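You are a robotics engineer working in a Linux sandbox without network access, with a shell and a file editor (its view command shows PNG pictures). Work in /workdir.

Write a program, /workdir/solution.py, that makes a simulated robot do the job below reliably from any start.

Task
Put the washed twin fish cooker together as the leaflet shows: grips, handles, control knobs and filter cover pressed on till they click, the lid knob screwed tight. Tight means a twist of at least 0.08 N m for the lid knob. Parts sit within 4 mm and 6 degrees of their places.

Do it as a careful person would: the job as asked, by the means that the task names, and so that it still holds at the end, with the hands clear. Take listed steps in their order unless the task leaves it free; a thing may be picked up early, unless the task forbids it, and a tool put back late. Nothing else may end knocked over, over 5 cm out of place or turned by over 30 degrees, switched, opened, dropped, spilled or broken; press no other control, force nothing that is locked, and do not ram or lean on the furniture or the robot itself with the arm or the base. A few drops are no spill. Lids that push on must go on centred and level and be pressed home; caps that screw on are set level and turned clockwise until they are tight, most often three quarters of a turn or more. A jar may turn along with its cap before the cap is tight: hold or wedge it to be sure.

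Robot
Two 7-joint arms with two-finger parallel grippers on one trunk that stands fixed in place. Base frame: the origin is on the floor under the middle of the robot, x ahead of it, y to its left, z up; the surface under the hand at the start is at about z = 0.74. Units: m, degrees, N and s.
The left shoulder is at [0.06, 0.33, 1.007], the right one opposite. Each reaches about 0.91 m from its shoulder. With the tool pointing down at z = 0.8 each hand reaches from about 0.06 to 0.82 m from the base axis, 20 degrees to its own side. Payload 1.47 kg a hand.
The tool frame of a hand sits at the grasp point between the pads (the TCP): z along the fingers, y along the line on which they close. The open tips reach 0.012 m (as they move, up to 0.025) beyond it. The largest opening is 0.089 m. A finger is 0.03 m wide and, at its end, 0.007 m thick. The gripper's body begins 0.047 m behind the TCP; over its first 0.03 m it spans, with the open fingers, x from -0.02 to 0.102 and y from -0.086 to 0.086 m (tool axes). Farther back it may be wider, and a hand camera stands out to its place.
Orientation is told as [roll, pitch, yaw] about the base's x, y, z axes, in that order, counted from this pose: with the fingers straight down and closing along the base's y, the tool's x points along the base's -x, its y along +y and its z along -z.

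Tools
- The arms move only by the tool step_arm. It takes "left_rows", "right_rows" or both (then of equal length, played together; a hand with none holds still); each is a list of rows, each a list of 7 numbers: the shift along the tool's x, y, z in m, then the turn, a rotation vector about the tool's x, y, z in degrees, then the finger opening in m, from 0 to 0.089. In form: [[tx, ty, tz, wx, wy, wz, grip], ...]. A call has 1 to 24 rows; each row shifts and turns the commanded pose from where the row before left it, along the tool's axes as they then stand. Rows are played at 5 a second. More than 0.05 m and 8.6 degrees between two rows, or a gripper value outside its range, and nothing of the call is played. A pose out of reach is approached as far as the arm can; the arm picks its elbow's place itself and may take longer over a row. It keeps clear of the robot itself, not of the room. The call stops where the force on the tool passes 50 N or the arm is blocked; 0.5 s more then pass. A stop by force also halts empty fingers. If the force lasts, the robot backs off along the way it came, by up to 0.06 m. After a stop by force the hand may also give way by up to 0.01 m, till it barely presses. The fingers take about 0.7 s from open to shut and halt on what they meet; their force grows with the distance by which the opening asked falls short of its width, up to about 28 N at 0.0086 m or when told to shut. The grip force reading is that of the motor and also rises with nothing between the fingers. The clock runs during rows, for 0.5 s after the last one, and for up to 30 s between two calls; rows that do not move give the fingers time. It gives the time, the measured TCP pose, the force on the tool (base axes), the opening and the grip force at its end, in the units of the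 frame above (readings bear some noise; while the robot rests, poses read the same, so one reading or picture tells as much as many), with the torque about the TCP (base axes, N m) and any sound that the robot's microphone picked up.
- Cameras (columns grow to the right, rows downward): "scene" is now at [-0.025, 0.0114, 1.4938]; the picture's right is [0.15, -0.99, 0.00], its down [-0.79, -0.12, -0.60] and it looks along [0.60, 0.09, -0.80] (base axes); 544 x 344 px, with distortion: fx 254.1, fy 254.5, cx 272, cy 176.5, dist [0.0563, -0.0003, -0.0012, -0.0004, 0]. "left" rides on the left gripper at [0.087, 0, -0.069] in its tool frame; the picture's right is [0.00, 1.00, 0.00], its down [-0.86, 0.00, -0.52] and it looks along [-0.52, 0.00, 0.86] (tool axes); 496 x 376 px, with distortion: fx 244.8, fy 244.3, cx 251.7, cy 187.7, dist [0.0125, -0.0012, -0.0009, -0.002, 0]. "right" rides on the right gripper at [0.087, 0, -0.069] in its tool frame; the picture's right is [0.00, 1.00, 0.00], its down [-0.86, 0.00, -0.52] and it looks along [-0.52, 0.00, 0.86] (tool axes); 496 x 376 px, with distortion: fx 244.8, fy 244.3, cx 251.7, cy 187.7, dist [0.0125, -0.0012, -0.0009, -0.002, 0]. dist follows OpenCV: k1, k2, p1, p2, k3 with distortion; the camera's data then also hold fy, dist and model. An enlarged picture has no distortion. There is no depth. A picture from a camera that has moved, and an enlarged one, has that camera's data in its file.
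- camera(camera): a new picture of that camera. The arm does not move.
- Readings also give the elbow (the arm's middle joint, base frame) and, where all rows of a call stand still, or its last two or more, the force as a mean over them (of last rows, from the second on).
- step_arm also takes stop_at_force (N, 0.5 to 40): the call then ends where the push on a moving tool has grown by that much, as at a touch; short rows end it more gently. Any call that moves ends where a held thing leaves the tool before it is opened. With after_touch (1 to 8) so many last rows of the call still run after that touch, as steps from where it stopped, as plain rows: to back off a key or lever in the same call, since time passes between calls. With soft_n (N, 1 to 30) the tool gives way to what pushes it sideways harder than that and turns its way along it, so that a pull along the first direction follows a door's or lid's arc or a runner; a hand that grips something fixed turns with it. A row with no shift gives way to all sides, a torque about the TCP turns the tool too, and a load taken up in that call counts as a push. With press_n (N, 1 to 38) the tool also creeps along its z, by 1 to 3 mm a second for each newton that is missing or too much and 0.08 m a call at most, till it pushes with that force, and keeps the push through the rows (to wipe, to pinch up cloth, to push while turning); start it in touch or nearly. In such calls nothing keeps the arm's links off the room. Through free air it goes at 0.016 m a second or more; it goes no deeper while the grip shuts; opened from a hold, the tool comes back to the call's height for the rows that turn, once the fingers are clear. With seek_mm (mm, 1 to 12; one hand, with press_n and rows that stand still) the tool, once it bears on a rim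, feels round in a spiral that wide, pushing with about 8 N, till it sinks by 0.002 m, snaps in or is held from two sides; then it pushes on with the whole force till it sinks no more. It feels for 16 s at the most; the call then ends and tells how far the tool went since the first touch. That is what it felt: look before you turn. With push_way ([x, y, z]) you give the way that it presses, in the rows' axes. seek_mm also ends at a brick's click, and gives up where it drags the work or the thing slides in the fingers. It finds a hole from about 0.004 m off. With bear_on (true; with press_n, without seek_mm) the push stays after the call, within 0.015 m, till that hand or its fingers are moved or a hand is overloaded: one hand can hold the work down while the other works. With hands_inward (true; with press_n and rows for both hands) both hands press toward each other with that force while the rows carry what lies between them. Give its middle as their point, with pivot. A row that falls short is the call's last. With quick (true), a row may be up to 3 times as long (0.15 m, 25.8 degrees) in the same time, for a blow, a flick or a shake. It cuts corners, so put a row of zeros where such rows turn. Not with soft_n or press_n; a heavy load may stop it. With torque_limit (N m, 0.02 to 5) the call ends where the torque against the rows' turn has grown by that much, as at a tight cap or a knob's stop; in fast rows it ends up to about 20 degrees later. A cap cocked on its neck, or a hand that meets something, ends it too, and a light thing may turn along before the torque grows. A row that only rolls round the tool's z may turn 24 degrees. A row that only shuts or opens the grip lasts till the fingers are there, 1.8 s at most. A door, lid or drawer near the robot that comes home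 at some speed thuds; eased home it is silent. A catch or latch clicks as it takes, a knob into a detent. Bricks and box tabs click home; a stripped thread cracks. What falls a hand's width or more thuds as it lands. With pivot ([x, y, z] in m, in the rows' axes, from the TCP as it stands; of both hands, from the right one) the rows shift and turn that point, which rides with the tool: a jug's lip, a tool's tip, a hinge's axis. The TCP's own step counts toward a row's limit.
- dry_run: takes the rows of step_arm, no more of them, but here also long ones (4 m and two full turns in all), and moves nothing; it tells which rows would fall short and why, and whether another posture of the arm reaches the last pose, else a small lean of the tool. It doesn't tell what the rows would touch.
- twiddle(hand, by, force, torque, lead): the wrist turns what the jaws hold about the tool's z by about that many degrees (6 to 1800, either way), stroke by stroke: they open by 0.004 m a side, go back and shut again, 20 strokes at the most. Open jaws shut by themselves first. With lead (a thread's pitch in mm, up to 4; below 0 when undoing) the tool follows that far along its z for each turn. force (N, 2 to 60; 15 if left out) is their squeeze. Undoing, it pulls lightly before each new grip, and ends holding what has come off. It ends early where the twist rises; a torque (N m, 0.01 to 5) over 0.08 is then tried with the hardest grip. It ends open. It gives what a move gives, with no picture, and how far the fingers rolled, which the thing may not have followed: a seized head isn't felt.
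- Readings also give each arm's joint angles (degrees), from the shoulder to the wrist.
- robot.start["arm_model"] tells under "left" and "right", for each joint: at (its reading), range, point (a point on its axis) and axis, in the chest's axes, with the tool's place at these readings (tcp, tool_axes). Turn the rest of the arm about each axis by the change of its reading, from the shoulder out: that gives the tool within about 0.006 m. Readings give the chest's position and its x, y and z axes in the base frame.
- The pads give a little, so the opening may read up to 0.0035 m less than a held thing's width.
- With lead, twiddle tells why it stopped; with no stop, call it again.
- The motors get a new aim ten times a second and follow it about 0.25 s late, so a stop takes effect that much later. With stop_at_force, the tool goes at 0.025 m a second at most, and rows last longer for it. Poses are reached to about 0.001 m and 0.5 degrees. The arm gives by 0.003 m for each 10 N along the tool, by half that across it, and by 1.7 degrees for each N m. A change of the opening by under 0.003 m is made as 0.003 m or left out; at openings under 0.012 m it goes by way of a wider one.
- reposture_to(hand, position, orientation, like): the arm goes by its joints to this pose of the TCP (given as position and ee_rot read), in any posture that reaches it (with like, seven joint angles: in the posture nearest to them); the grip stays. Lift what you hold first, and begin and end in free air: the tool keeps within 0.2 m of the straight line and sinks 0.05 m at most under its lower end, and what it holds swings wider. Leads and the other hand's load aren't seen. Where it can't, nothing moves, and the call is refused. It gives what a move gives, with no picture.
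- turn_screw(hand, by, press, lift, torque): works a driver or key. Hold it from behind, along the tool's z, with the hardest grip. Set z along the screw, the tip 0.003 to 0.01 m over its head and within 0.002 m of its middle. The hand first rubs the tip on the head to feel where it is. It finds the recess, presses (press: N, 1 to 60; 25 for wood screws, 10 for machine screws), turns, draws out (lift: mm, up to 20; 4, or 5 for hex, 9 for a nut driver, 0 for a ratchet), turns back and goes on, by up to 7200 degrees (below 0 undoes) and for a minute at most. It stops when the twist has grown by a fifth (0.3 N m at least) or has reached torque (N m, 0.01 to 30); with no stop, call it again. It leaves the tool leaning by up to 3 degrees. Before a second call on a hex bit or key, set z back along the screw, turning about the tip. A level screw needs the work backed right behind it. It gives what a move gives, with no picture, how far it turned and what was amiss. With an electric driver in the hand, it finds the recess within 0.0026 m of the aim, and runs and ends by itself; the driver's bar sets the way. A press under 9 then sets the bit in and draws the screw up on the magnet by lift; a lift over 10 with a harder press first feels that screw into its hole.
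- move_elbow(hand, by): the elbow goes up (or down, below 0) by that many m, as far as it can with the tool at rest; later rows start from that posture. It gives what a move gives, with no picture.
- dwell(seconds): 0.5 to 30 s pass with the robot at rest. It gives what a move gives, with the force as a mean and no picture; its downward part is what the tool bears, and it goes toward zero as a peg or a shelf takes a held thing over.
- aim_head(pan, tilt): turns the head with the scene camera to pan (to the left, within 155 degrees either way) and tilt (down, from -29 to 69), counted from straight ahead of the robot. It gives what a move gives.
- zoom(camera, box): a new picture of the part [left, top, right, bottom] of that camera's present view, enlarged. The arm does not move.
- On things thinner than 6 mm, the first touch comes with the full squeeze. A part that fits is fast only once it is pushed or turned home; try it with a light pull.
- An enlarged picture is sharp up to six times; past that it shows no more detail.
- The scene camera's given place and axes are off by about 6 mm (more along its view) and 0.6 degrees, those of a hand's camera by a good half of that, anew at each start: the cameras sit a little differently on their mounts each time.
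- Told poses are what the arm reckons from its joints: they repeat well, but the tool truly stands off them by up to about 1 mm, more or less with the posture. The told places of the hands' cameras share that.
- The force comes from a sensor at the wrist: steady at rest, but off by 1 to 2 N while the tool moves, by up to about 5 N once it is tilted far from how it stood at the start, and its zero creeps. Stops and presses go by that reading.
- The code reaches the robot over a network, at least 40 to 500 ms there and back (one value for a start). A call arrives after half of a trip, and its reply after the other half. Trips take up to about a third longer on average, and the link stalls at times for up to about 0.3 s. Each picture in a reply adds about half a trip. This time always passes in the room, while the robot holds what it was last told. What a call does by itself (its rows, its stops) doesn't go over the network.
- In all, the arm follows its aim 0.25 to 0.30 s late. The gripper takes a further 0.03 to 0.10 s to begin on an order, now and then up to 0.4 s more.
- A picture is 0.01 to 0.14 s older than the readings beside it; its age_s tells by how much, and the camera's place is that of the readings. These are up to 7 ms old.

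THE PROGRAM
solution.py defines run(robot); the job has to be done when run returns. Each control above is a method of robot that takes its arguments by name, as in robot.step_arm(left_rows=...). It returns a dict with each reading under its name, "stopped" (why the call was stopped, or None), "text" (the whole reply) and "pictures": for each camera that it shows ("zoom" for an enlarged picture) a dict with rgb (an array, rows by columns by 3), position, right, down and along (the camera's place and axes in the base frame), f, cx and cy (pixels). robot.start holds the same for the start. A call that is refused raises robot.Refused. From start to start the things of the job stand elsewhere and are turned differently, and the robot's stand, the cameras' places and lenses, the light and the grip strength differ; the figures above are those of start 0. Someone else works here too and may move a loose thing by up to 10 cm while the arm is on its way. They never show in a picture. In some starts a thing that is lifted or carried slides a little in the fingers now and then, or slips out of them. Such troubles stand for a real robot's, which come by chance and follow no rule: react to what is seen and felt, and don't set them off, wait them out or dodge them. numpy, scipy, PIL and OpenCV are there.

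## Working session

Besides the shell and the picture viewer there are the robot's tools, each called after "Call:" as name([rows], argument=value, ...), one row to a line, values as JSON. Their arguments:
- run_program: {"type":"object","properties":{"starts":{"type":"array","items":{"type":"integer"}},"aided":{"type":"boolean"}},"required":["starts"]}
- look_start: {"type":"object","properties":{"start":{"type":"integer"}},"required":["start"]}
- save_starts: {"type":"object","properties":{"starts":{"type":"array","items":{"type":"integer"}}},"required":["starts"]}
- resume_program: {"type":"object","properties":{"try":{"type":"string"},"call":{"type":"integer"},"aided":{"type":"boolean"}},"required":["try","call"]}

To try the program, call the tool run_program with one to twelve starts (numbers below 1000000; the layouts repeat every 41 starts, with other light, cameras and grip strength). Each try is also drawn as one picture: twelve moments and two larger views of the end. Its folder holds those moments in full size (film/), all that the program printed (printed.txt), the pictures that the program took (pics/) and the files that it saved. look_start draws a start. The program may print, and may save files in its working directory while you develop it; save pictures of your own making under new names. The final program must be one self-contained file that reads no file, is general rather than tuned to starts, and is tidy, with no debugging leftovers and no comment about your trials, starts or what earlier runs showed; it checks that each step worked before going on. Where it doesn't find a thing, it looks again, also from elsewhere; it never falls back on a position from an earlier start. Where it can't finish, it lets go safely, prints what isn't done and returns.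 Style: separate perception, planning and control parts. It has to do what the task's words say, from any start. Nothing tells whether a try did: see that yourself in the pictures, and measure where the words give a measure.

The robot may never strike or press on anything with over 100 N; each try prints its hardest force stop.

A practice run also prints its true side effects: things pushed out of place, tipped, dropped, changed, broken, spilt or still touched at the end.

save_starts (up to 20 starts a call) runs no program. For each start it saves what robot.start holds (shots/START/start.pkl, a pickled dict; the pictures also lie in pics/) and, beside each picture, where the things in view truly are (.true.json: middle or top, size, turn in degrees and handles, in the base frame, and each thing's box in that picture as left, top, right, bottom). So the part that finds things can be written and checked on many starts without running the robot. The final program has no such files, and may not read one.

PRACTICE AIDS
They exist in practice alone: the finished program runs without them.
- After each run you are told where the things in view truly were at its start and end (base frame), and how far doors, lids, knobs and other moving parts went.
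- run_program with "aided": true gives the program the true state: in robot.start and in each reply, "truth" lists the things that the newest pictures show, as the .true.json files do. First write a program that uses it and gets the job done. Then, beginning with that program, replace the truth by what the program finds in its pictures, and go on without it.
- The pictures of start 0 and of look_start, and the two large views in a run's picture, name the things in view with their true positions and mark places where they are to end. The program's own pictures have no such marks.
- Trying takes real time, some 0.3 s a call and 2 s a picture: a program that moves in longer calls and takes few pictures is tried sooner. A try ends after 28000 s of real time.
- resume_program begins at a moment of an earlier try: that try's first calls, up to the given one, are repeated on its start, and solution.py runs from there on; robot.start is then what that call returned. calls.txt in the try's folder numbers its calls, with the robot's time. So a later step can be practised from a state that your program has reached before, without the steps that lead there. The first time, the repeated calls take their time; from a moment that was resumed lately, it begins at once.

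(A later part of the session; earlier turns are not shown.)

Call:
run_program(starts=[168,169,170,171,172,173,174,175,176,177,178,179], aided=true)

```text
start 168: the program ran to its end; ended at 1601 s after 813 calls; force stops 0; side effects: none; picture: runs/039_start168/film.png
truly, at the start (base frame, m): fish cooker housing middle [0.513, 0.244, 0.802], turned -15.0 degrees; enamel oil pot middle [0.522, 0.864, 0.798], turned -18.0 degrees; heater unit middle [0.509, 0.589, 0.817], turned -82.0 degrees; element guard middle [0.491, -0.369, 0.778], turned -16.0 degrees; small fry basket middle [0.289, -0.048, 0.795], turned 0.0 degrees; small fry basket middle [0.289, -0.268, 0.795], turned 0.0 degrees; drip cup middle [0.281, 0.633, 0.768], turned -80.0 degrees; fish cooker lid middle [0.486, -0.055, 0.763], turned 0.0 degrees; grease filter middle [0.69, -0.13, 0.752], turned 0.0 degrees; charcoal filter middle [0.69, -0.2, 0.752], turned 0.0 degrees; red heat knob middle [0.238, 0.902, 0.756], turned -42.0 degrees; white timer knob middle [0.312, 0.835, 0.756], turned -142.0 degrees; basket handle middle [0.663, -0.013, 0.757], turned 0.0 degrees; side grip middle [0.314, 0.588, 0.76], turned -82.0 degrees; basket handle middle [0.717, -0.013, 0.757], turned 0.0 degrees; side grip middle [0.311, 0.504, 0.76], turned -48.0 degrees
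truly, at the end (base frame, m): fish cooker housing middle [0.513, 0.244, 0.802], turned -15.0 degrees; enamel oil pot middle [0.5, 0.22, 0.818], turned -15.0 degrees; heater unit middle [0.511, 0.262, 0.841], turned -15.0 degrees; small fry basket middle [0.441, 0.204, 0.836], turned -15.0 degrees; small fry basket middle [0.545, 0.178, 0.836], turned -15.0 degrees; fish cooker lid middle [0.5, 0.219, 0.876], turned -16.0 degrees; red heat knob middle [0.496, 0.356, 0.909], turned -13.0 degrees; white timer knob middle [0.57, 0.337, 0.909], turned -14.0 degrees; basket handle middle [0.412, 0.093, 0.881], turned -15.0 degrees; side grip middle [0.631, 0.164, 0.842], turned 165.0 degrees; basket handle middle [0.515, 0.068, 0.881], turned -15.0 degrees; side grip middle [0.36, 0.236, 0.842], turned 165.0 degrees; filter cover middle [0.506, 0.24, 0.889], turned -15.0 degrees; lid knob middle [0.489, 0.179, 0.886], turned -100.0 degrees; long white board middle [0.429, 0.704, 0.775], turned -82.0 degrees
real 2625s []

start 169: the program ran to its end; ended at 1840 s after 1068 calls; force stops 0; side effects: none; picture: runs/039_start169/film.png
truly, at the start (base frame, m): fish cooker housing middle [0.582, 0.253, 0.802], turned -94.0 degrees; enamel oil pot middle [0.473, 0.827, 0.798], turned 6.0 degrees; heater unit middle [0.506, 0.589, 0.817], turned -84.0 degrees; element guard middle [0.508, -0.363, 0.778], turned -166.0 degrees; small fry basket middle [0.281, -0.059, 0.795], turned 1.0 degrees; small fry basket middle [0.285, -0.279, 0.795], turned 1.0 degrees; drip cup middle [0.341, 0.668, 0.768], turned -4.0 degrees; fish cooker lid middle [0.478, -0.061, 0.763], turned 1.0 degrees; grease filter middle [0.69, -0.13, 0.752], turned 0.0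 degrees; charcoal filter middle [0.69, -0.2, 0.752], turned 0.0 degrees; red heat knob middle [0.261, 0.907, 0.756], turned 36.0 degrees; white timer knob middle [0.284, 0.813, 0.756], turned -84.0 degrees; basket handle middle [0.663, -0.013, 0.757], turned 0.0 degrees; side grip middle [0.283, 0.396, 0.752], turned -7.0 degrees; basket handle middle [0.717, -0.013, 0.757], turned 0.0 degrees; side grip middle [0.281, 0.534, 0.76], turned -174.0 degrees
truly, at the end (base frame, m): fish cooker housing middle [0.582, 0.253, 0.802], turned -94.0 degrees; enamel oil pot middle [0.555, 0.259, 0.818], turned -95.0 degrees; heater unit middle [0.601, 0.256, 0.841], turned -94.0 degrees; element guard middle [0.552, 0.259, 0.816], turned -94.0 degrees; small fry basket middle [0.531, 0.315, 0.836], turned -94.0 degrees; small fry basket middle [0.525, 0.209, 0.836], turned -94.0 degrees; drip cup middle [0.617, 0.114, 0.824], turned 86.0 degrees; fish cooker lid middle [0.556, 0.26, 0.876], turned -94.0 degrees; red heat knob middle [0.69, 0.289, 0.909], turned -95.0 degrees; white timer knob middle [0.685, 0.213, 0.909], turned -94.0 degrees; basket handle middle [0.418, 0.322, 0.881], turned -94.0 degrees; side grip middle [0.545, 0.401, 0.842], turned 86.0 degrees; basket handle middle [0.411, 0.217, 0.881], turned -94.0 degrees; side grip middle [0.527, 0.122, 0.842], turned 86.0 degrees; filter cover middle [0.578, 0.258, 0.889], turned 87.0 degrees; lid knob middle [0.514, 0.263, 0.886], turned 70.0 degrees
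real 3097s ['5:stress: the held thing left the tool', "13:the grease filter doesn't go in", '14:stress: the held thing left the tool', "14:the charcoal filter doesn't go in"]

start 170: the program ran to its end; ended at 1831 s after 918 calls; force stops 0; side effects: none; picture: runs/039_start170/film.png
truly, at the start (base frame, m): fish cooker housing middle [0.608, 0.229, 0.802], turned 174.0 degrees; enamel oil pot middle [0.625, 0.766, 0.798], turned -104.0 degrees; heater unit middle [0.538, 0.5, 0.817], turned -90.0 degrees; element guard middle [0.516, -0.395, 0.778], turned 117.0 degrees; small fry basket middle [0.335, -0.089, 0.795], turned 0.0 degrees; small fry basket middle [0.336, -0.309, 0.795], turned 0.0 degrees; drip cup middle [0.337, 0.683, 0.768], turned 72.0 degrees; fish cooker lid middle [0.532, -0.095, 0.763], turned 0.0 degrees; grease filter middle [0.723, -0.175, 0.752], turned 179.0 degrees; charcoal filter middle [0.697, -0.3, 0.752], turned -22.0 degrees; red heat knob middle [0.401, 0.74, 0.756], turned 18.0 degrees; white timer knob middle [0.449, 0.798, 0.756], turned -19.0 degrees; basket handle middle [0.713, -0.063, 0.757], turned 0.0 degrees; side grip middle [0.323, 0.323, 0.752], turned -41.0 degrees; basket handle middle [0.767, -0.063, 0.757], turned 0.0 degrees; side grip middle [0.324, 0.467, 0.76], turned 13.0 degrees
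truly, at the end (base frame, m): fish cooker housing middle [0.607, 0.227, 0.802], turned 173.0 degrees; enamel oil pot middle [0.615, 0.253, 0.818], turned 172.0 degrees; heater unit middle [0.609, 0.208, 0.841], turned 173.0 degrees; element guard middle [0.616, 0.268, 0.816], turned 172.0 degrees; small fry basket middle [0.671, 0.274, 0.836], turned 172.0 degrees; small fry basket middle [0.567, 0.288, 0.836], turned 172.0 degrees; drip cup middle [0.467, 0.202, 0.824], turned -8.0 degrees; fish cooker lid middle [0.616, 0.252, 0.876], turned 171.0 degrees; red heat knob middle [0.635, 0.117, 0.909], turned 174.0 degrees; white timer knob middle [0.56, 0.126, 0.909], turned 172.0 degrees; basket handle middle [0.687, 0.387, 0.881], turned 172.0 degrees; side grip middle [0.757, 0.255, 0.842], turned -7.0 degrees; basket handle middle [0.582, 0.401, 0.881], turned 173.0 degrees; side grip middle [0.48, 0.291, 0.842], turned -8.0 degrees; filter cover middle [0.612, 0.23, 0.889], turned 171.0 degrees; lid knob middle [0.622, 0.293, 0.886], turned 73.0 degrees
real 3496s ['11:stress: the held thing left the tool']

start 171: the program ran to its end; ended at 1904 s after 746 calls; force stops 0; side effects: none; picture: runs/039_start171/film.png
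truly, at the start (base frame, m): fish cooker housing middle [0.538, 0.257, 0.802], turned -90.0 degrees; enamel oil pot middle [0.544, 0.831, 0.798], turned -1.0 degrees; heater unit middle [0.492, 0.563, 0.817], turned -91.0 degrees; element guard middle [0.504, -0.295, 0.778], turned -78.0 degrees; small fry basket middle [0.289, -0.048, 0.795], turned 0.0 degrees; small fry basket middle [0.276, -0.266, 0.795], turned -14.0 degrees; drip cup middle [0.238, 0.74, 0.766], turned 109.0 degrees; fish cooker lid middle [0.486, -0.055, 0.763], turned 0.0 degrees; grease filter middle [0.729, -0.13, 0.752], turned 97.0 degrees; charcoal filter middle [0.69, -0.2, 0.752], turned 0.0 degrees; red heat knob middle [0.307, 0.821, 0.756], turned 95.0 degrees; basket handle middle [0.663, -0.013, 0.757], turned 0.0 degrees; side grip middle [0.272, 0.458, 0.759], turned 121.0 degrees; basket handle middle [0.71, 0.107, 0.754], turned -173.0 degrees; side grip middle [0.355, 0.394, 0.752], turned -19.0 degrees; filter cover middle [0.711, -0.316, 0.754], turned 151.0 degrees
truly, at the end (base frame, m): fish cooker housing middle [0.533, 0.251, 0.802], turned -91.0 degrees; enamel oil pot middle [0.507, 0.259, 0.818], turned 89.0 degrees; heater unit middle [0.552, 0.258, 0.841], turned -92.0 degrees; element guard middle [0.568, 0.01, 0.798], turned 85.0 degrees; small fry basket middle [0.289, -0.048, 0.795], turned 0.0 degrees; small fry basket middle [0.276, -0.266, 0.795], turned -14.0 degrees; drip cup middle [0.573, 0.116, 0.824], turned -91.0 degrees; fish cooker lid middle [0.486, -0.055, 0.763], turned 0.0 degrees; grease filter middle [0.729, -0.13, 0.752], turned 97.0 degrees; charcoal filter middle [0.69, -0.2, 0.752], turned 0.0 degrees; red heat knob middle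 [0.64, 0.293, 0.909], turned -93.0 degrees; white timer knob middle [0.637, 0.217, 0.909], turned -91.0 degrees; basket handle middle [0.663, -0.013, 0.757], turned 0.0 degrees; side grip middle [0.483, 0.118, 0.842], turned -92.0 degrees; basket handle middle [0.71, 0.107, 0.754], turned -173.0 degrees; side grip middle [0.49, 0.398, 0.842], turned 89.0 degrees
Stopped: the guard doesn't get to its seat. Not mounted: guard, basket, basket, handle, handle, lid, grease filter, charcoal filter, lid knob, filter cover
real 5794s ['7:stress: the held thing left the tool', '7:no hand can take the guard where it lies', '7:no hand can take the guard where it lies', "7:the guard doesn't get to its seat"]

start 172: the program ran to its end; ended at 1776 s after 807 calls; force stops 2, the hardest at 64 N; side effects: none; picture: runs/039_start172/film.png
truly, at the start (base frame, m): fish cooker housing middle [0.563, 0.19, 0.802], turned -93.0 degrees; enamel oil pot middle [0.521, 0.764, 0.798], turned -138.0 degrees; heater unit middle [0.484, 0.501, 0.817], turned -91.0 degrees; element guard middle [0.501, -0.412, 0.778], turned 59.0 degrees; small fry basket middle [0.289, -0.073, 0.795], turned -2.0 degrees; small fry basket middle [0.289, -0.318, 0.795], turned 0.0 degrees; drip cup middle [0.29, 0.615, 0.768], turned -63.0 degrees; fish cooker lid middle [0.486, -0.105, 0.763], turned 0.0 degrees; grease filter middle [0.69, -0.18, 0.752], turned 0.0 degrees; charcoal filter middle [0.69, -0.25, 0.752], turned 0.0 degrees; red heat knob middle [0.252, 0.826, 0.756], turned -80.0 degrees; white timer knob middle [0.279, 0.719, 0.756], turned 178.0 degrees; basket handle middle [0.663, -0.063, 0.757], turned 0.0 degrees; side grip middle [0.321, 0.336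, 0.752], turned 45.0 degrees; basket handle middle [0.717, -0.063, 0.757], turned 0.0 degrees; side grip middle [0.307, 0.518, 0.76], turned 118.0 degrees
truly, at the end (base frame, m): fish cooker housing middle [0.562, 0.191, 0.802], turned -94.0 degrees; enamel oil pot middle [0.848, 0.351, 0.835], turned 112.0 degrees; heater unit middle [0.484, 0.501, 0.817], turned -91.0 degrees; element guard middle [0.501, -0.412, 0.778], turned 59.0 degrees; small fry basket middle [0.289, -0.073, 0.795], turned -2.0 degrees; small fry basket middle [0.289, -0.318, 0.795], turned 0.0 degrees; drip cup middle [0.595, 0.052, 0.824], turned 86.0 degrees; fish cooker lid middle [0.486, -0.105, 0.763], turned 0.0 degrees; grease filter middle [0.69, -0.18, 0.752], turned 0.0 degrees; charcoal filter middle [0.69, -0.25, 0.752], turned 0.0 degrees; white timer knob middle [0.279, 0.719, 0.756], turned 178.0 degrees; basket handle middle [0.663, -0.063, 0.757], turned 0.0 degrees; side grip middle [0.525, 0.339, 0.842], turned 86.0 degrees; basket handle middle [0.717, -0.063, 0.757], turned 0.0 degrees; side grip middle [0.507, 0.06, 0.842], turned -94.0 degrees; filter cover middle [0.69, -0.328, 0.754], turned 0.0 degrees
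Stopped: the pot can't be found. Not mounted: pot, heater, red knob, white knob, guard, basket, basket, handle, handle, lid, grease filter, charcoal filter, lid knob, filter cover
real 5443s ['3:stress: the held thing left the tool', '3:stress: the held thing left the tool', "3:the pot can't be found", "3:the pot can't be found", "3:the pot can't be found", '3:the left hand was stopped in row 6 (left hand): th', "3:the pot can't be found", '3:the left hand was stopped in row 6 (left hand): th']

start 173: the program ran to its end; ended at 2467 s after 1145 calls; force stops 0; side effects: none; picture: runs/039_start173/film.png
truly, at the start (base frame, m): fish cooker housing middle [0.557, 0.243, 0.802], turned -88.0 degrees; enamel oil pot middle [0.469, 0.823, 0.798], turned -99.0 degrees; heater unit middle [0.491, 0.553, 0.817], turned -95.0 degrees; element guard middle [0.471, -0.332, 0.778], turned -96.0 degrees; small fry basket middle [0.289, -0.048, 0.795], turned 0.0 degrees; small fry basket middle [0.307, -0.25, 0.795], turned 170.0 degrees; drip cup middle [0.353, 0.657, 0.768], turned 174.0 degrees; fish cooker lid middle [0.513, -0.046, 0.76], turned 0.0 degrees; grease filter middle [0.69, -0.13, 0.752], turned 0.0 degrees; charcoal filter middle [0.657, -0.256, 0.752], turned -100.0 degrees; red heat knob middle [0.259, 0.838, 0.755], turned 146.0 degrees; white timer knob middle [0.313, 0.91, 0.756], turned 58.0 degrees; basket handle middle [0.663, -0.013, 0.757], turned 0.0 degrees; side grip middle [0.323, 0.495, 0.76], turned 160.0 degrees; basket handle middle [0.719, -0.019, 0.757], turned 173.0 degrees; side grip middle [0.275, 0.377, 0.752], turned -141.0 degrees
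truly, at the end (base frame, m): fish cooker housing middle [0.556, 0.243, 0.802], turned -88.0 degrees; enamel oil pot middle [0.529, 0.246, 0.818], turned -88.0 degrees; heater unit middle [0.574, 0.25, 0.841], turned -88.0 degrees; element guard middle [0.525, 0.244, 0.816], turned -88.0 degrees; small fry basket middle [0.498, 0.3, 0.836], turned -88.0 degrees; small fry basket middle [0.503, 0.193, 0.836], turned -88.0 degrees; drip cup middle [0.603, 0.109, 0.824], turned -88.0 degrees; fish cooker lid middle [0.529, 0.247, 0.876], turned -89.0 degrees; red heat knob middle [0.66, 0.291, 0.909], turned -88.0 degrees; white timer knob middle [0.663, 0.215, 0.909], turned -86.0 degrees; basket handle middle [0.385, 0.296, 0.881], turned -88.0 degrees; side grip middle [0.515, 0.107, 0.842], turned -88.0 degrees; basket handle middle [0.389, 0.188, 0.881], turned -88.0 degrees; side grip middle [0.504, 0.386, 0.842], turned -88.0 degrees; filter cover middle [0.551, 0.248, 0.889], turned -89.0 degrees; lid knob middle [0.487, 0.247, 0.886], turned 141.0 degrees
real 4365s ['0:stress: the held thing left the tool', '5:stress: the held thing left the tool', '8:stress: the held thing left the tool', '11:the right hand was stopped in row 7 (right hand): ', '12:stress: the held thing left the tool', '14:stress: the held thing left the tool', '14:stress: the held thing left the tool']

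start 174: the program ran to its end; ended at 2479 s after 1408 calls; force stops 0; side effects: none; picture: runs/039_start174/film.png
truly, at the start (base frame, m): fish cooker housing middle [0.533, 0.143, 0.802], turned 175.0 degrees; enamel oil pot middle [0.48, 0.69, 0.798], turned 0.0 degrees; heater unit middle [0.488, 0.45, 0.817], turned -90.0 degrees; element guard middle [0.487, -0.444, 0.778], turned -170.0 degrees; small fry basket middle [0.276, -0.089, 0.795], turned -1.0 degrees; small fry basket middle [0.285, -0.355, 0.795], turned 0.0 degrees; drip cup middle [0.219, 0.573, 0.764], turned 8.0 degrees; fish cooker lid middle [0.482, -0.142, 0.763], turned 0.0 degrees; grease filter middle [0.72, -0.256, 0.752], turned -118.0 degrees; charcoal filter middle [0.721, -0.371, 0.752], turned 165.0 degrees; red heat knob middle [0.324, 0.744, 0.756], turned -25.0 degrees; white timer knob middle [0.259, 0.81, 0.753], turned 18.0 degrees; basket handle middle [0.665, -0.105, 0.757], turned -1.0 degrees; side grip middle [0.26, 0.434, 0.76], turned 93.0 degrees; basket handle middle [0.719, -0.106, 0.757], turned -1.0 degrees; side grip middle [0.281, 0.328, 0.757], turned -20.0 degrees
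truly, at the end (base frame, m): fish cooker housing middle [0.531, 0.143, 0.802], turned 175.0 degrees; enamel oil pot middle [0.537, 0.171, 0.818], turned -5.0 degrees; heater unit middle [0.534, 0.124, 0.841], turned 175.0 degrees; element guard middle [0.539, 0.175, 0.816], turned -5.0 degrees; small fry basket middle [0.593, 0.194, 0.836], turned 175.0 degrees; small fry basket middle [0.488, 0.202, 0.836], turned 176.0 degrees; drip cup middle [0.391, 0.11, 0.824], turned 175.0 degrees; fish cooker lid middle [0.538, 0.17, 0.876], turned 175.0 degrees; red heat knob middle [0.565, 0.035, 0.909], turned 176.0 degrees; white timer knob middle [0.489, 0.041, 0.909], turned 175.0 degrees; basket handle middle [0.602, 0.308, 0.881], turned 175.0 degrees; side grip middle [0.679, 0.179, 0.842], turned 175.0 degrees; basket handle middle [0.497, 0.316, 0.881], turned 175.0 degrees; side grip middle [0.4, 0.201, 0.842], turned 175.0 degrees; filter cover middle [0.536, 0.148, 0.889], turned -5.0 degrees; lid knob middle [0.542, 0.212, 0.886], turned 51.0 degrees
real 4115s ['1:the fingers missed the side grip', '1:the fingers missed the side grip', "1:the side grip doesn't click", '2:the side grip met something on its way down', '2:the side grip met something on its way down', '5:stress: the held thing left the tool', '6:the left hand was stopped in row 6 (left hand): th', '15:stress: the held thing left the tool']

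start 175: the program ran to its end; ended at 2410 s after 957 calls; force stops 0; side effects: none; picture: runs/039_start175/film.png
truly, at the start (base frame, m): fish cooker housing middle [0.541, 0.259, 0.802], turned -162.0 degrees; enamel oil pot middle [0.44, 0.869, 0.798], turned 90.0 degrees; heater unit middle [0.496, 0.564, 0.817], turned -89.0 degrees; element guard middle [0.507, -0.348, 0.778], turned 16.0 degrees; small fry basket middle [0.289, -0.048, 0.795], turned 0.0 degrees; small fry basket middle [0.289, -0.268, 0.795], turned 0.0 degrees; drip cup middle [0.261, 0.727, 0.768], turned 43.0 degrees; fish cooker lid middle [0.486, -0.055, 0.763], turned 0.0 degrees; grease filter middle [0.676, -0.197, 0.752], turned 3.0 degrees; charcoal filter middle [0.664, -0.365, 0.752], turned 91.0 degrees; red heat knob middle [0.269, 0.908, 0.756], turned 153.0 degrees; white timer knob middle [0.258, 0.817, 0.756], turned 86.0 degrees; basket handle middle [0.663, -0.013, 0.757], turned 0.0 degrees; side grip middle [0.267, 0.374, 0.752], turned -62.0 degrees; basket handle middle [0.706, 0.007, 0.757], turned 0.0 degrees; side grip middle [0.276, 0.547, 0.76], turned 76.0 degrees
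truly, at the end (base frame, m): fish cooker housing middle [0.541, 0.259, 0.802], turned -162.0 degrees; enamel oil pot middle [0.538, 0.286, 0.818], turned 17.0 degrees; heater unit middle [0.553, 0.244, 0.841], turned -163.0 degrees; element guard middle [0.638, -0.001, 0.768], turned -7.0 degrees; small fry basket middle [0.289, -0.048, 0.795], turned 0.0 degrees; small fry basket middle [0.289, -0.268, 0.795], turned 0.0 degrees; drip cup middle [0.424, 0.177, 0.824], turned 18.0 degrees; fish cooker lid middle [0.467, -0.081, 0.763], turned -1.0 degrees; grease filter middle [0.676, -0.197, 0.752], turned 3.0 degrees; charcoal filter middle [0.664, -0.365, 0.752], turned 90.0 degrees; red heat knob middle [0.615, 0.173, 0.909], turned -164.0 degrees; white timer knob middle [0.542, 0.15, 0.909], turned -160.0 degrees; basket handle middle [0.663, -0.013, 0.757], turned 0.0 degrees; side grip middle [0.665, 0.349, 0.842], turned 18.0 degrees; basket handle middle [0.691, 0.009, 0.757], turned -6.0 degrees; side grip middle [0.399, 0.262, 0.842], turned 18.0 degrees
Stopped: the fingers missed the guard. Not mounted: guard, basket, basket, handle, handle, lid, grease filter, charcoal filter, lid knob, filter cover
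real 5320s ['7:stress: the held thing left the tool', '7:the fingers missed the guard', '7:the fingers missed the guard', '7:the fingers missed the guard', '7:the fingers missed the guard', '7:the fingers missed the guard', '7:the fingers missed the guard', '7:the fingers missed the guard']

start 176: the program ran to its end; ended at 1158 s after 473 calls; force stops 0; side effects: none; picture: runs/039_start176/film.png
truly, at the start (base frame, m): fish cooker housing middle [0.606, 0.153, 0.802], turned -85.0 degrees; enamel oil pot middle [0.534, 0.769, 0.798], turned 103.0 degrees; heater unit middle [0.537, 0.457, 0.817], turned -88.0 degrees; element guard middle [0.565, -0.423, 0.778], turned 127.0 degrees; small fry basket middle [0.327, -0.162, 0.795], turned 1.0 degrees; small fry basket middle [0.332, -0.382, 0.795], turned 1.0 degrees; drip cup middle [0.342, 0.561, 0.768], turned 86.0 degrees; fish cooker lid middle [0.525, -0.165, 0.763], turned 1.0 degrees; grease filter middle [0.74, -0.23, 0.752], turned 0.0 degrees; charcoal filter middle [0.74, -0.3, 0.752], turned 0.0 degrees; red heat knob middle [0.313, 0.742, 0.756], turned 10.0 degrees; white timer knob middle [0.35, 0.649, 0.756], turned -74.0 degrees; basket handle middle [0.713, -0.113, 0.757], turned 0.0 degrees; side grip middle [0.38, 0.48, 0.76], turned 178.0 degrees; basket handle middle [0.767, -0.113, 0.757], turned 0.0 degrees; side grip middle [0.353, 0.354, 0.76], turned 134.0 degrees
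truly, at the end (base frame, m): fish cooker housing middle [0.605, 0.153, 0.802], turned -85.0 degrees; enamel oil pot middle [0.579, 0.155, 0.818], turned 95.0 degrees; heater unit middle [0.623, 0.16, 0.841], turned -85.0 degrees; element guard middle [0.565, -0.423, 0.778], turned 127.0 degrees; small fry basket middle [0.327, -0.162, 0.795], turned 1.0 degrees; small fry basket middle [0.332, -0.382, 0.795], turned 1.0 degrees; drip cup middle [0.661, 0.021, 0.824], turned -85.0 degrees; fish cooker lid middle [0.525, -0.165, 0.763], turned 1.0 degrees; grease filter middle [0.74, -0.23, 0.752], turned 0.0 degrees; charcoal filter middle [0.74, -0.3, 0.752], turned 0.0 degrees; red heat knob middle [0.706, 0.206, 0.909], turned -84.0 degrees; white timer knob middle [0.713, 0.13, 0.909], turned -83.0 degrees; basket handle middle [0.713, -0.113, 0.757], turned 0.0 degrees; side grip middle [0.57, 0.015, 0.842], turned 95.0 degrees; basket handle middle [0.767, -0.113, 0.757], turned 0.0 degrees; side grip middle [0.546, 0.294, 0.842], turned -85.0 degrees
Stopped: no hand can take the guard where it lies. Not mounted: guard, basket, basket, handle, handle, lid, grease filter, charcoal filter, lid knob, filter cover
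real 3315s ['7:no hand can take the guard where it lies', '7:no hand can take the guard where it lies', '7:no hand can take the guard where it lies', '7:no hand can take the guard where it lies', '7:no hand can take the guard where it lies', '7:no hand can take the guard where it lies', '7:no hand can take the guard where it lies', '7:no hand can take the guard where it lies']

start 177: the program ran to its end; ended at 1571 s after 877 calls; force stops 0; side effects: none; picture: runs/039_start177/film.png
truly, at the start (base frame, m): fish cooker housing middle [0.544, 0.203, 0.802], turned -92.0 degrees; enamel oil pot middle [0.564, 0.793, 0.798], turned 159.0 degrees; heater unit middle [0.488, 0.5, 0.817], turned -90.0 degrees; element guard middle [0.53, -0.336, 0.778], turned 87.0 degrees; small fry basket middle [0.28, -0.104, 0.795], turned 0.0 degrees; small fry basket middle [0.28, -0.324, 0.795], turned 0.0 degrees; drip cup middle [0.221, 0.563, 0.764], turned -12.0 degrees; fish cooker lid middle [0.477, -0.111, 0.763], turned 0.0 degrees; grease filter middle [0.714, -0.182, 0.752], turned -71.0 degrees; charcoal filter middle [0.69, -0.258, 0.752], turned 3.0 degrees; red heat knob middle [0.29, 0.847, 0.756], turned 114.0 degrees; white timer knob middle [0.364, 0.767, 0.756], turned 33.0 degrees; basket handle middle [0.653, -0.073, 0.757], turned 3.0 degrees; side grip middle [0.34, 0.556, 0.76], turned 8.0 degrees; basket handle middle [0.707, -0.07, 0.757], turned 3.0 degrees; side grip middle [0.273, 0.396, 0.759], turned 46.0 degrees
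truly, at the end (base frame, m): fish cooker housing middle [0.543, 0.203, 0.802], turned -92.0 degrees; enamel oil pot middle [0.516, 0.209, 0.818], turned 87.0 degrees; heater unit middle [0.563, 0.207, 0.841], turned -92.0 degrees; element guard middle [0.511, 0.211, 0.816], turned 88.0 degrees; small fry basket middle [0.491, 0.264, 0.836], turned -93.0 degrees; small fry basket middle [0.486, 0.159, 0.836], turned -92.0 degrees; drip cup middle [0.581, 0.065, 0.824], turned 88.0 degrees; fish cooker lid middle [0.517, 0.209, 0.876], turned -92.0 degrees; red heat knob middle [0.651, 0.242, 0.909], turned -94.0 degrees; white timer knob middle [0.648, 0.166, 0.909], turned -92.0 degrees; basket handle middle [0.377, 0.269, 0.881], turned -92.0 degrees; side grip middle [0.491, 0.071, 0.842], turned -93.0 degrees; basket handle middle [0.372, 0.164, 0.881], turned -92.0 degrees; side grip middle [0.502, 0.351, 0.842], turned 88.0 degrees; filter cover middle [0.539, 0.209, 0.889], turned 88.0 degrees; lid knob middle [0.475, 0.211, 0.886], turned 141.0 degrees
real 2697s ["1:the side grip can't be found", "1:the side grip can't be found", '14:stress: the held thing left the tool']

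start 178: the program ran to its end; ended at 2556 s after 1411 calls; force stops 0; side effects: none; picture: runs/039_start178/film.png
truly, at the start (base frame, m): fish cooker housing middle [0.594, 0.26, 0.802], turned -88.0 degrees; enamel oil pot middle [0.61, 0.841, 0.798], turned -103.0 degrees; heater unit middle [0.538, 0.55, 0.817], turned -90.0 degrees; element guard middle [0.53, -0.356, 0.778], turned -132.0 degrees; small fry basket middle [0.333, -0.052, 0.795], turned -1.0 degrees; small fry basket middle [0.331, -0.272, 0.795], turned -1.0 degrees; drip cup middle [0.361, 0.712, 0.768], turned 35.0 degrees; fish cooker lid middle [0.53, -0.061, 0.763], turned -1.0 degrees; grease filter middle [0.746, -0.132, 0.752], turned 2.0 degrees; charcoal filter middle [0.749, -0.202, 0.752], turned 2.0 degrees; red heat knob middle [0.281, 0.89, 0.753], turned -72.0 degrees; white timer knob middle [0.32, 0.781, 0.756], turned 78.0 degrees; basket handle middle [0.715, -0.016, 0.757], turned 2.0 degrees; side grip middle [0.315, 0.458, 0.76], turned 82.0 degrees; basket handle middle [0.769, -0.014, 0.757], turned 2.0 degrees; side grip middle [0.394, 0.488, 0.76], turned 2.0 degrees
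truly, at the end (base frame, m): fish cooker housing middle [0.593, 0.26, 0.802], turned -88.0 degrees; enamel oil pot middle [0.567, 0.266, 0.818], turned -89.0 degrees; heater unit middle [0.612, 0.266, 0.841], turned -88.0 degrees; element guard middle [0.551, 0.266, 0.816], turned -89.0 degrees; small fry basket middle [0.536, 0.317, 0.836], turned -87.0 degrees; small fry basket middle [0.54, 0.209, 0.836], turned -88.0 degrees; drip cup middle [0.642, 0.125, 0.824], turned 92.0 degrees; fish cooker lid middle [0.566, 0.264, 0.876], turned -88.0 degrees; red heat knob middle [0.698, 0.307, 0.909], turned -89.0 degrees; white timer knob middle [0.701, 0.231, 0.909], turned -87.0 degrees; basket handle middle [0.426, 0.205, 0.881], turned -88.0 degrees; side grip middle [0.541, 0.404, 0.842], turned 92.0 degrees; basket handle middle [0.422, 0.312, 0.881], turned -88.0 degrees; side grip middle [0.551, 0.124, 0.842], turned -88.0 degrees; filter cover middle [0.588, 0.265, 0.889], turned 92.0 degrees; lid knob middle [0.524, 0.263, 0.886], turned 124.0 degrees
real 4609s ['0:stress: the held thing left the tool', '0:the fingers missed the drip cup', '7:stress: the held thing left the tool', '10:stress: the held thing left the tool', '10:stress: the held thing left the tool', '11:the left hand was stopped in row 22 (left hand): t', '13:stress: the held thing left the tool']

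start 179: the program ran to its end; ended at 2018 s after 979 calls; force stops 0; side effects: none; picture: runs/039_start179/film.png
truly, at the start (base frame, m): fish cooker housing middle [0.573, 0.275, 0.802], turned -91.0 degrees; enamel oil pot middle [0.483, 0.826, 0.798], turned 4.0 degrees; heater unit middle [0.509, 0.588, 0.817], turned -86.0 degrees; element guard middle [0.514, -0.278, 0.778], turned -15.0 degrees; small fry basket middle [0.281, -0.028, 0.795], turned -14.0 degrees; small fry basket middle [0.289, -0.268, 0.795], turned 0.0 degrees; drip cup middle [0.262, 0.722, 0.768], turned -75.0 degrees; fish cooker lid middle [0.486, -0.055, 0.763], turned 0.0 degrees; grease filter middle [0.69, -0.13, 0.752], turned 0.0 degrees; charcoal filter middle [0.69, -0.2, 0.752], turned 0.0 degrees; red heat knob middle [0.324, 0.866, 0.756], turned -71.0 degrees; white timer knob middle [0.29, 0.784, 0.756], turned -83.0 degrees; basket handle middle [0.663, -0.013, 0.757], turned 0.0 degrees; side grip middle [0.264, 0.416, 0.752], turned 55.0 degrees; basket handle middle [0.717, -0.013, 0.757], turned 0.0 degrees; side grip middle [0.287, 0.589, 0.76], turned -139.0 degrees
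truly, at the end (base frame, m): fish cooker housing middle [0.572, 0.275, 0.802], turned -91.0 degrees; enamel oil pot middle [0.546, 0.281, 0.818], turned -91.0 degrees; heater unit middle [0.59, 0.28, 0.841], turned -91.0 degrees; element guard middle [0.542, 0.28, 0.816], turned 89.0 degrees; small fry basket middle [0.518, 0.335, 0.836], turned -91.0 degrees; small fry basket middle [0.516, 0.228, 0.836], turned -90.0 degrees; drip cup middle [0.614, 0.139, 0.824], turned 89.0 degrees; fish cooker lid middle [0.546, 0.281, 0.876], turned -90.0 degrees; red heat knob middle [0.678, 0.316, 0.909], turned -92.0 degrees; white timer knob middle [0.676, 0.24, 0.909], turned -93.0 degrees; basket handle middle [0.405, 0.336, 0.881], turned -91.0 degrees; side grip middle [0.527, 0.421, 0.842], turned 89.0 degrees; basket handle middle [0.402, 0.229, 0.881], turned -91.0 degrees; side grip middle [0.524, 0.141, 0.842], turned 89.0 degrees; filter cover middle [0.568, 0.281, 0.889], turned 90.0 degrees; lid knob middle [0.504, 0.281, 0.886], turned -88.0 degrees
real 3415s ['0:stress: the held thing left the tool', "1:the side grip can't be found", "1:the side grip can't be found", '7:stress: the held thing left the tool', '13:stress: the held thing left the tool']
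```

```bash
cd /workdir; cat /tmp/hunts.out | tail -30; ls src; wc -l src/*
```

```text
164:79 0.16 drip cup 0.01 (368 326 759)y-166t92 ERR(27.4 -32.9 -1.4)y9.2t92/0 | old ERR(27.4 -32.9 -1.4)y9.2t92/0 31s
164:300 0.16 red knob 0.78 (440 758 748)y-157t1 ERR(0.1 0.6 0.6)y0.2t1/0 | old ERR(0.1 0.6 0.6)y0.2t1/0 47s
142:743 0.16 handle 0.85 (354 95 762)y166t176 ERR(-0.0 0.3 -0.6)y-0.1t176/175 | old ERR(-0.0 0.2 0.4)y-0.1t176/175 115s
165:253 0.16 red knob 0.47 (350 252 754)y140t90 ERR(1.5 1.5 -1.2)y-165.8t90/84 | old ERR(1.4 1.5 -0.4)y-165.8t90/84 52s
164:428 0.16 guard 0.69 (529 -307 749)y177t1 ERR(0.7 -0.8 0.8)y-0.1t1/0 | old ERR(0.7 -0.8 0.8)y-0.1t1/0 150s
165:457 0.16 basket 0.59 (636 21 752)y147t10 ERR(0.8 -0.4 -0.1)y0.3t10/10 | old ERR(-50.4 -15.1 -6.0)y-4.1t0/10 201s
164:475 0.16 guard 0.71 (529 -308 748)y177t0 ERR(0.9 -1.1 0.4)y-0.2t0/0 | old ERR(0.9 -1.1 1.4)y-0.2t0/0 149s
164:842 0.16 charcoal filter 0.83 (701 -186 749)y-0t1 ERR(-0.3 -0.0 1.2)y-0.0t1/0 | old ERR(-0.3 -0.0 1.2)y-0.0t1/0 30s
165:579 0.16 basket 0.02 (342 -175 752)y-180t8 ERR(-304.4 -206.5 5.6)y33.4t8/10 | old ERR(-304.4 -206.5 5.6)y33.4t8/10 180s
165:642 0.16 basket 0.04 (337 -175 755)y-179t8 ERR(-306.6 -203.8 7.7)y34.0t8/10 | old ERR(-306.6 -203.8 7.7)y34.0t8/10 177s
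165:839 0.16 basket 0.03 (337 -178 757)y-179t8 ERR(-306.4 -207.5 10.0)y34.1t8/10 | old ERR(-306.4 -207.5 10.0)y34.1t8/10 190s
165:708 0.16 basket 0.02 (335 -173 758)y-179t9 ERR(-307.7 -201.9 10.8)y33.9t9/10 | old ERR(-307.7 -201.9 10.8)y33.9t9/10 193s
165:902 0.16 basket 0.03 (336 -176 758)y-179t9 ERR(-307.5 -205.7 10.6)y34.3t9/10 | old ERR(-307.5 -205.7 10.6)y34.3t9/10 196s
165:772 0.16 basket 0.04 (335 -174 759)y-179t8 ERR(-307.5 -202.5 10.9)y33.6t8/10 | old ERR(-307.5 -202.5 10.9)y33.6t8/10 193s
165:970 0.16 basket 0.02 (340 -183 754)y-179t10 ERR(-306.6 -201.5 2.5)y33.6t10/10 | old ERR(-306.6 -201.5 2.5)y33.6t10/10 183s
165:1032 0.16 basket 0.03 (335 -172 761)y-179t8 ERR(-307.5 -199.9 12.9)y33.6t8/10 | old ERR(-307.5 -199.9 12.9)y33.6t8/10 183s
165:1099 0.16 basket 0.00 (339 -178 753)y180t13 ERR(-307.4 -194.4 -0.5)y32.7t13/10 | old ERR(-307.4 -194.4 -0.5)y32.7t13/10 107s
165:1197 0.16 basket 0.59 (636 21 752)y147t10 ERR(0.4 -0.2 0.0)y0.4t10/10 | old ERR(1.4 1.7 10.2)y0.6t3/10 189s
165:1159 0.16 basket 0.43 (635 23 756)y-33t8 ERR(-19.9 -30.8 10.0)y-179.7t8/10 | old ERR(-2.7 1.1 9.1)y1.6t6/10 174s
165:1268 0.16 basket 0.55 (636 21 753)y147t10 ERR(0.3 -0.6 0.6)y0.3t10/10 | old ERR(-24.5 -39.8 8.8)y-178.2t11/10 226s
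166:322 0.16 basket 0.64 (317 22 748)y67t1 ERR(0.9 -0.1 0.3)y0.0t1/0 | old ERR(0.9 0.0 2.4)y-0.0t1/0 176s
166:603 0.16 grease filter 0.76 (567 87 740)y-147t0 ERR(0.9 -0.8 -4.6)y0.2t0/169 | old ERR(0.9 -0.6 -1.4)y0.2t0/169 24s
166:637 0.16 grease filter 0.72 (567 88 740)y-147t0 ERR(1.5 -0.4 -4.6)y0.5t0/169 | old ERR(1.3 -0.4 -1.2)y0.5t0/169 26s
166:672 0.16 grease filter 0.73 (567 87 743)y-147t8 ERR(1.1 -0.3 -1.5)y0.5t8/169 | old ERR(1.1 -0.3 -1.5)y0.5t8/169 24s
165:1343 0.16 basket 0.58 (636 21 752)y147t10 ERR(0.4 -0.6 0.4)y0.4t10/10 | old ERR(0.8 2.9 9.9)y1.5t2/10 198s
166:707 0.16 grease filter 0.72 (567 88 740)y-146t0 ERR(1.5 -0.4 -4.6)y0.5t0/169 | old ERR(1.3 -0.3 -1.1)y0.5t0/169 22s
166:775 0.16 grease filter 0.72 (567 87 743)y-147t7 ERR(1.3 -0.6 -1.2)y0.4t7/169 | old ERR(1.3 -0.6 -1.2)y0.4t7/169 21s
166:741 0.16 grease filter 0.74 (567 87 743)y-147t8 ERR(1.2 -0.6 -1.9)y0.4t8/169 | old ERR(1.2 -0.6 -1.9)y0.4t8/169 20s
166:810 0.16 grease filter 0.73 (567 87 743)y-147t8 ERR(1.3 -0.4 -1.6)y0.4t8/169 | old ERR(1.3 -0.4 -1.6)y0.4t8/169 11s
167:606 0.16 charcoal filter 0.85 (646 -143 749)y85t1 ERR(0.6 0.4 0.9)y-0.1t1/0 | old ERR(0.6 0.4 0.9)y-0.1t1/0 10s
a_geometry.py
b_shape.py
c_parts.py
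d_vision.py
e_search.py
f_arm.py
g_plan.py
h_control.py
i_job.py
   163 src/a_geometry.py
   105 src/b_shape.py
   476 src/c_parts.py
   299 src/d_vision.py
   422 src/e_search.py
   162 src/f_arm.py
   556 src/g_plan.py
   177 src/h_control.py
   594 src/i_job.py
  2954 total
```

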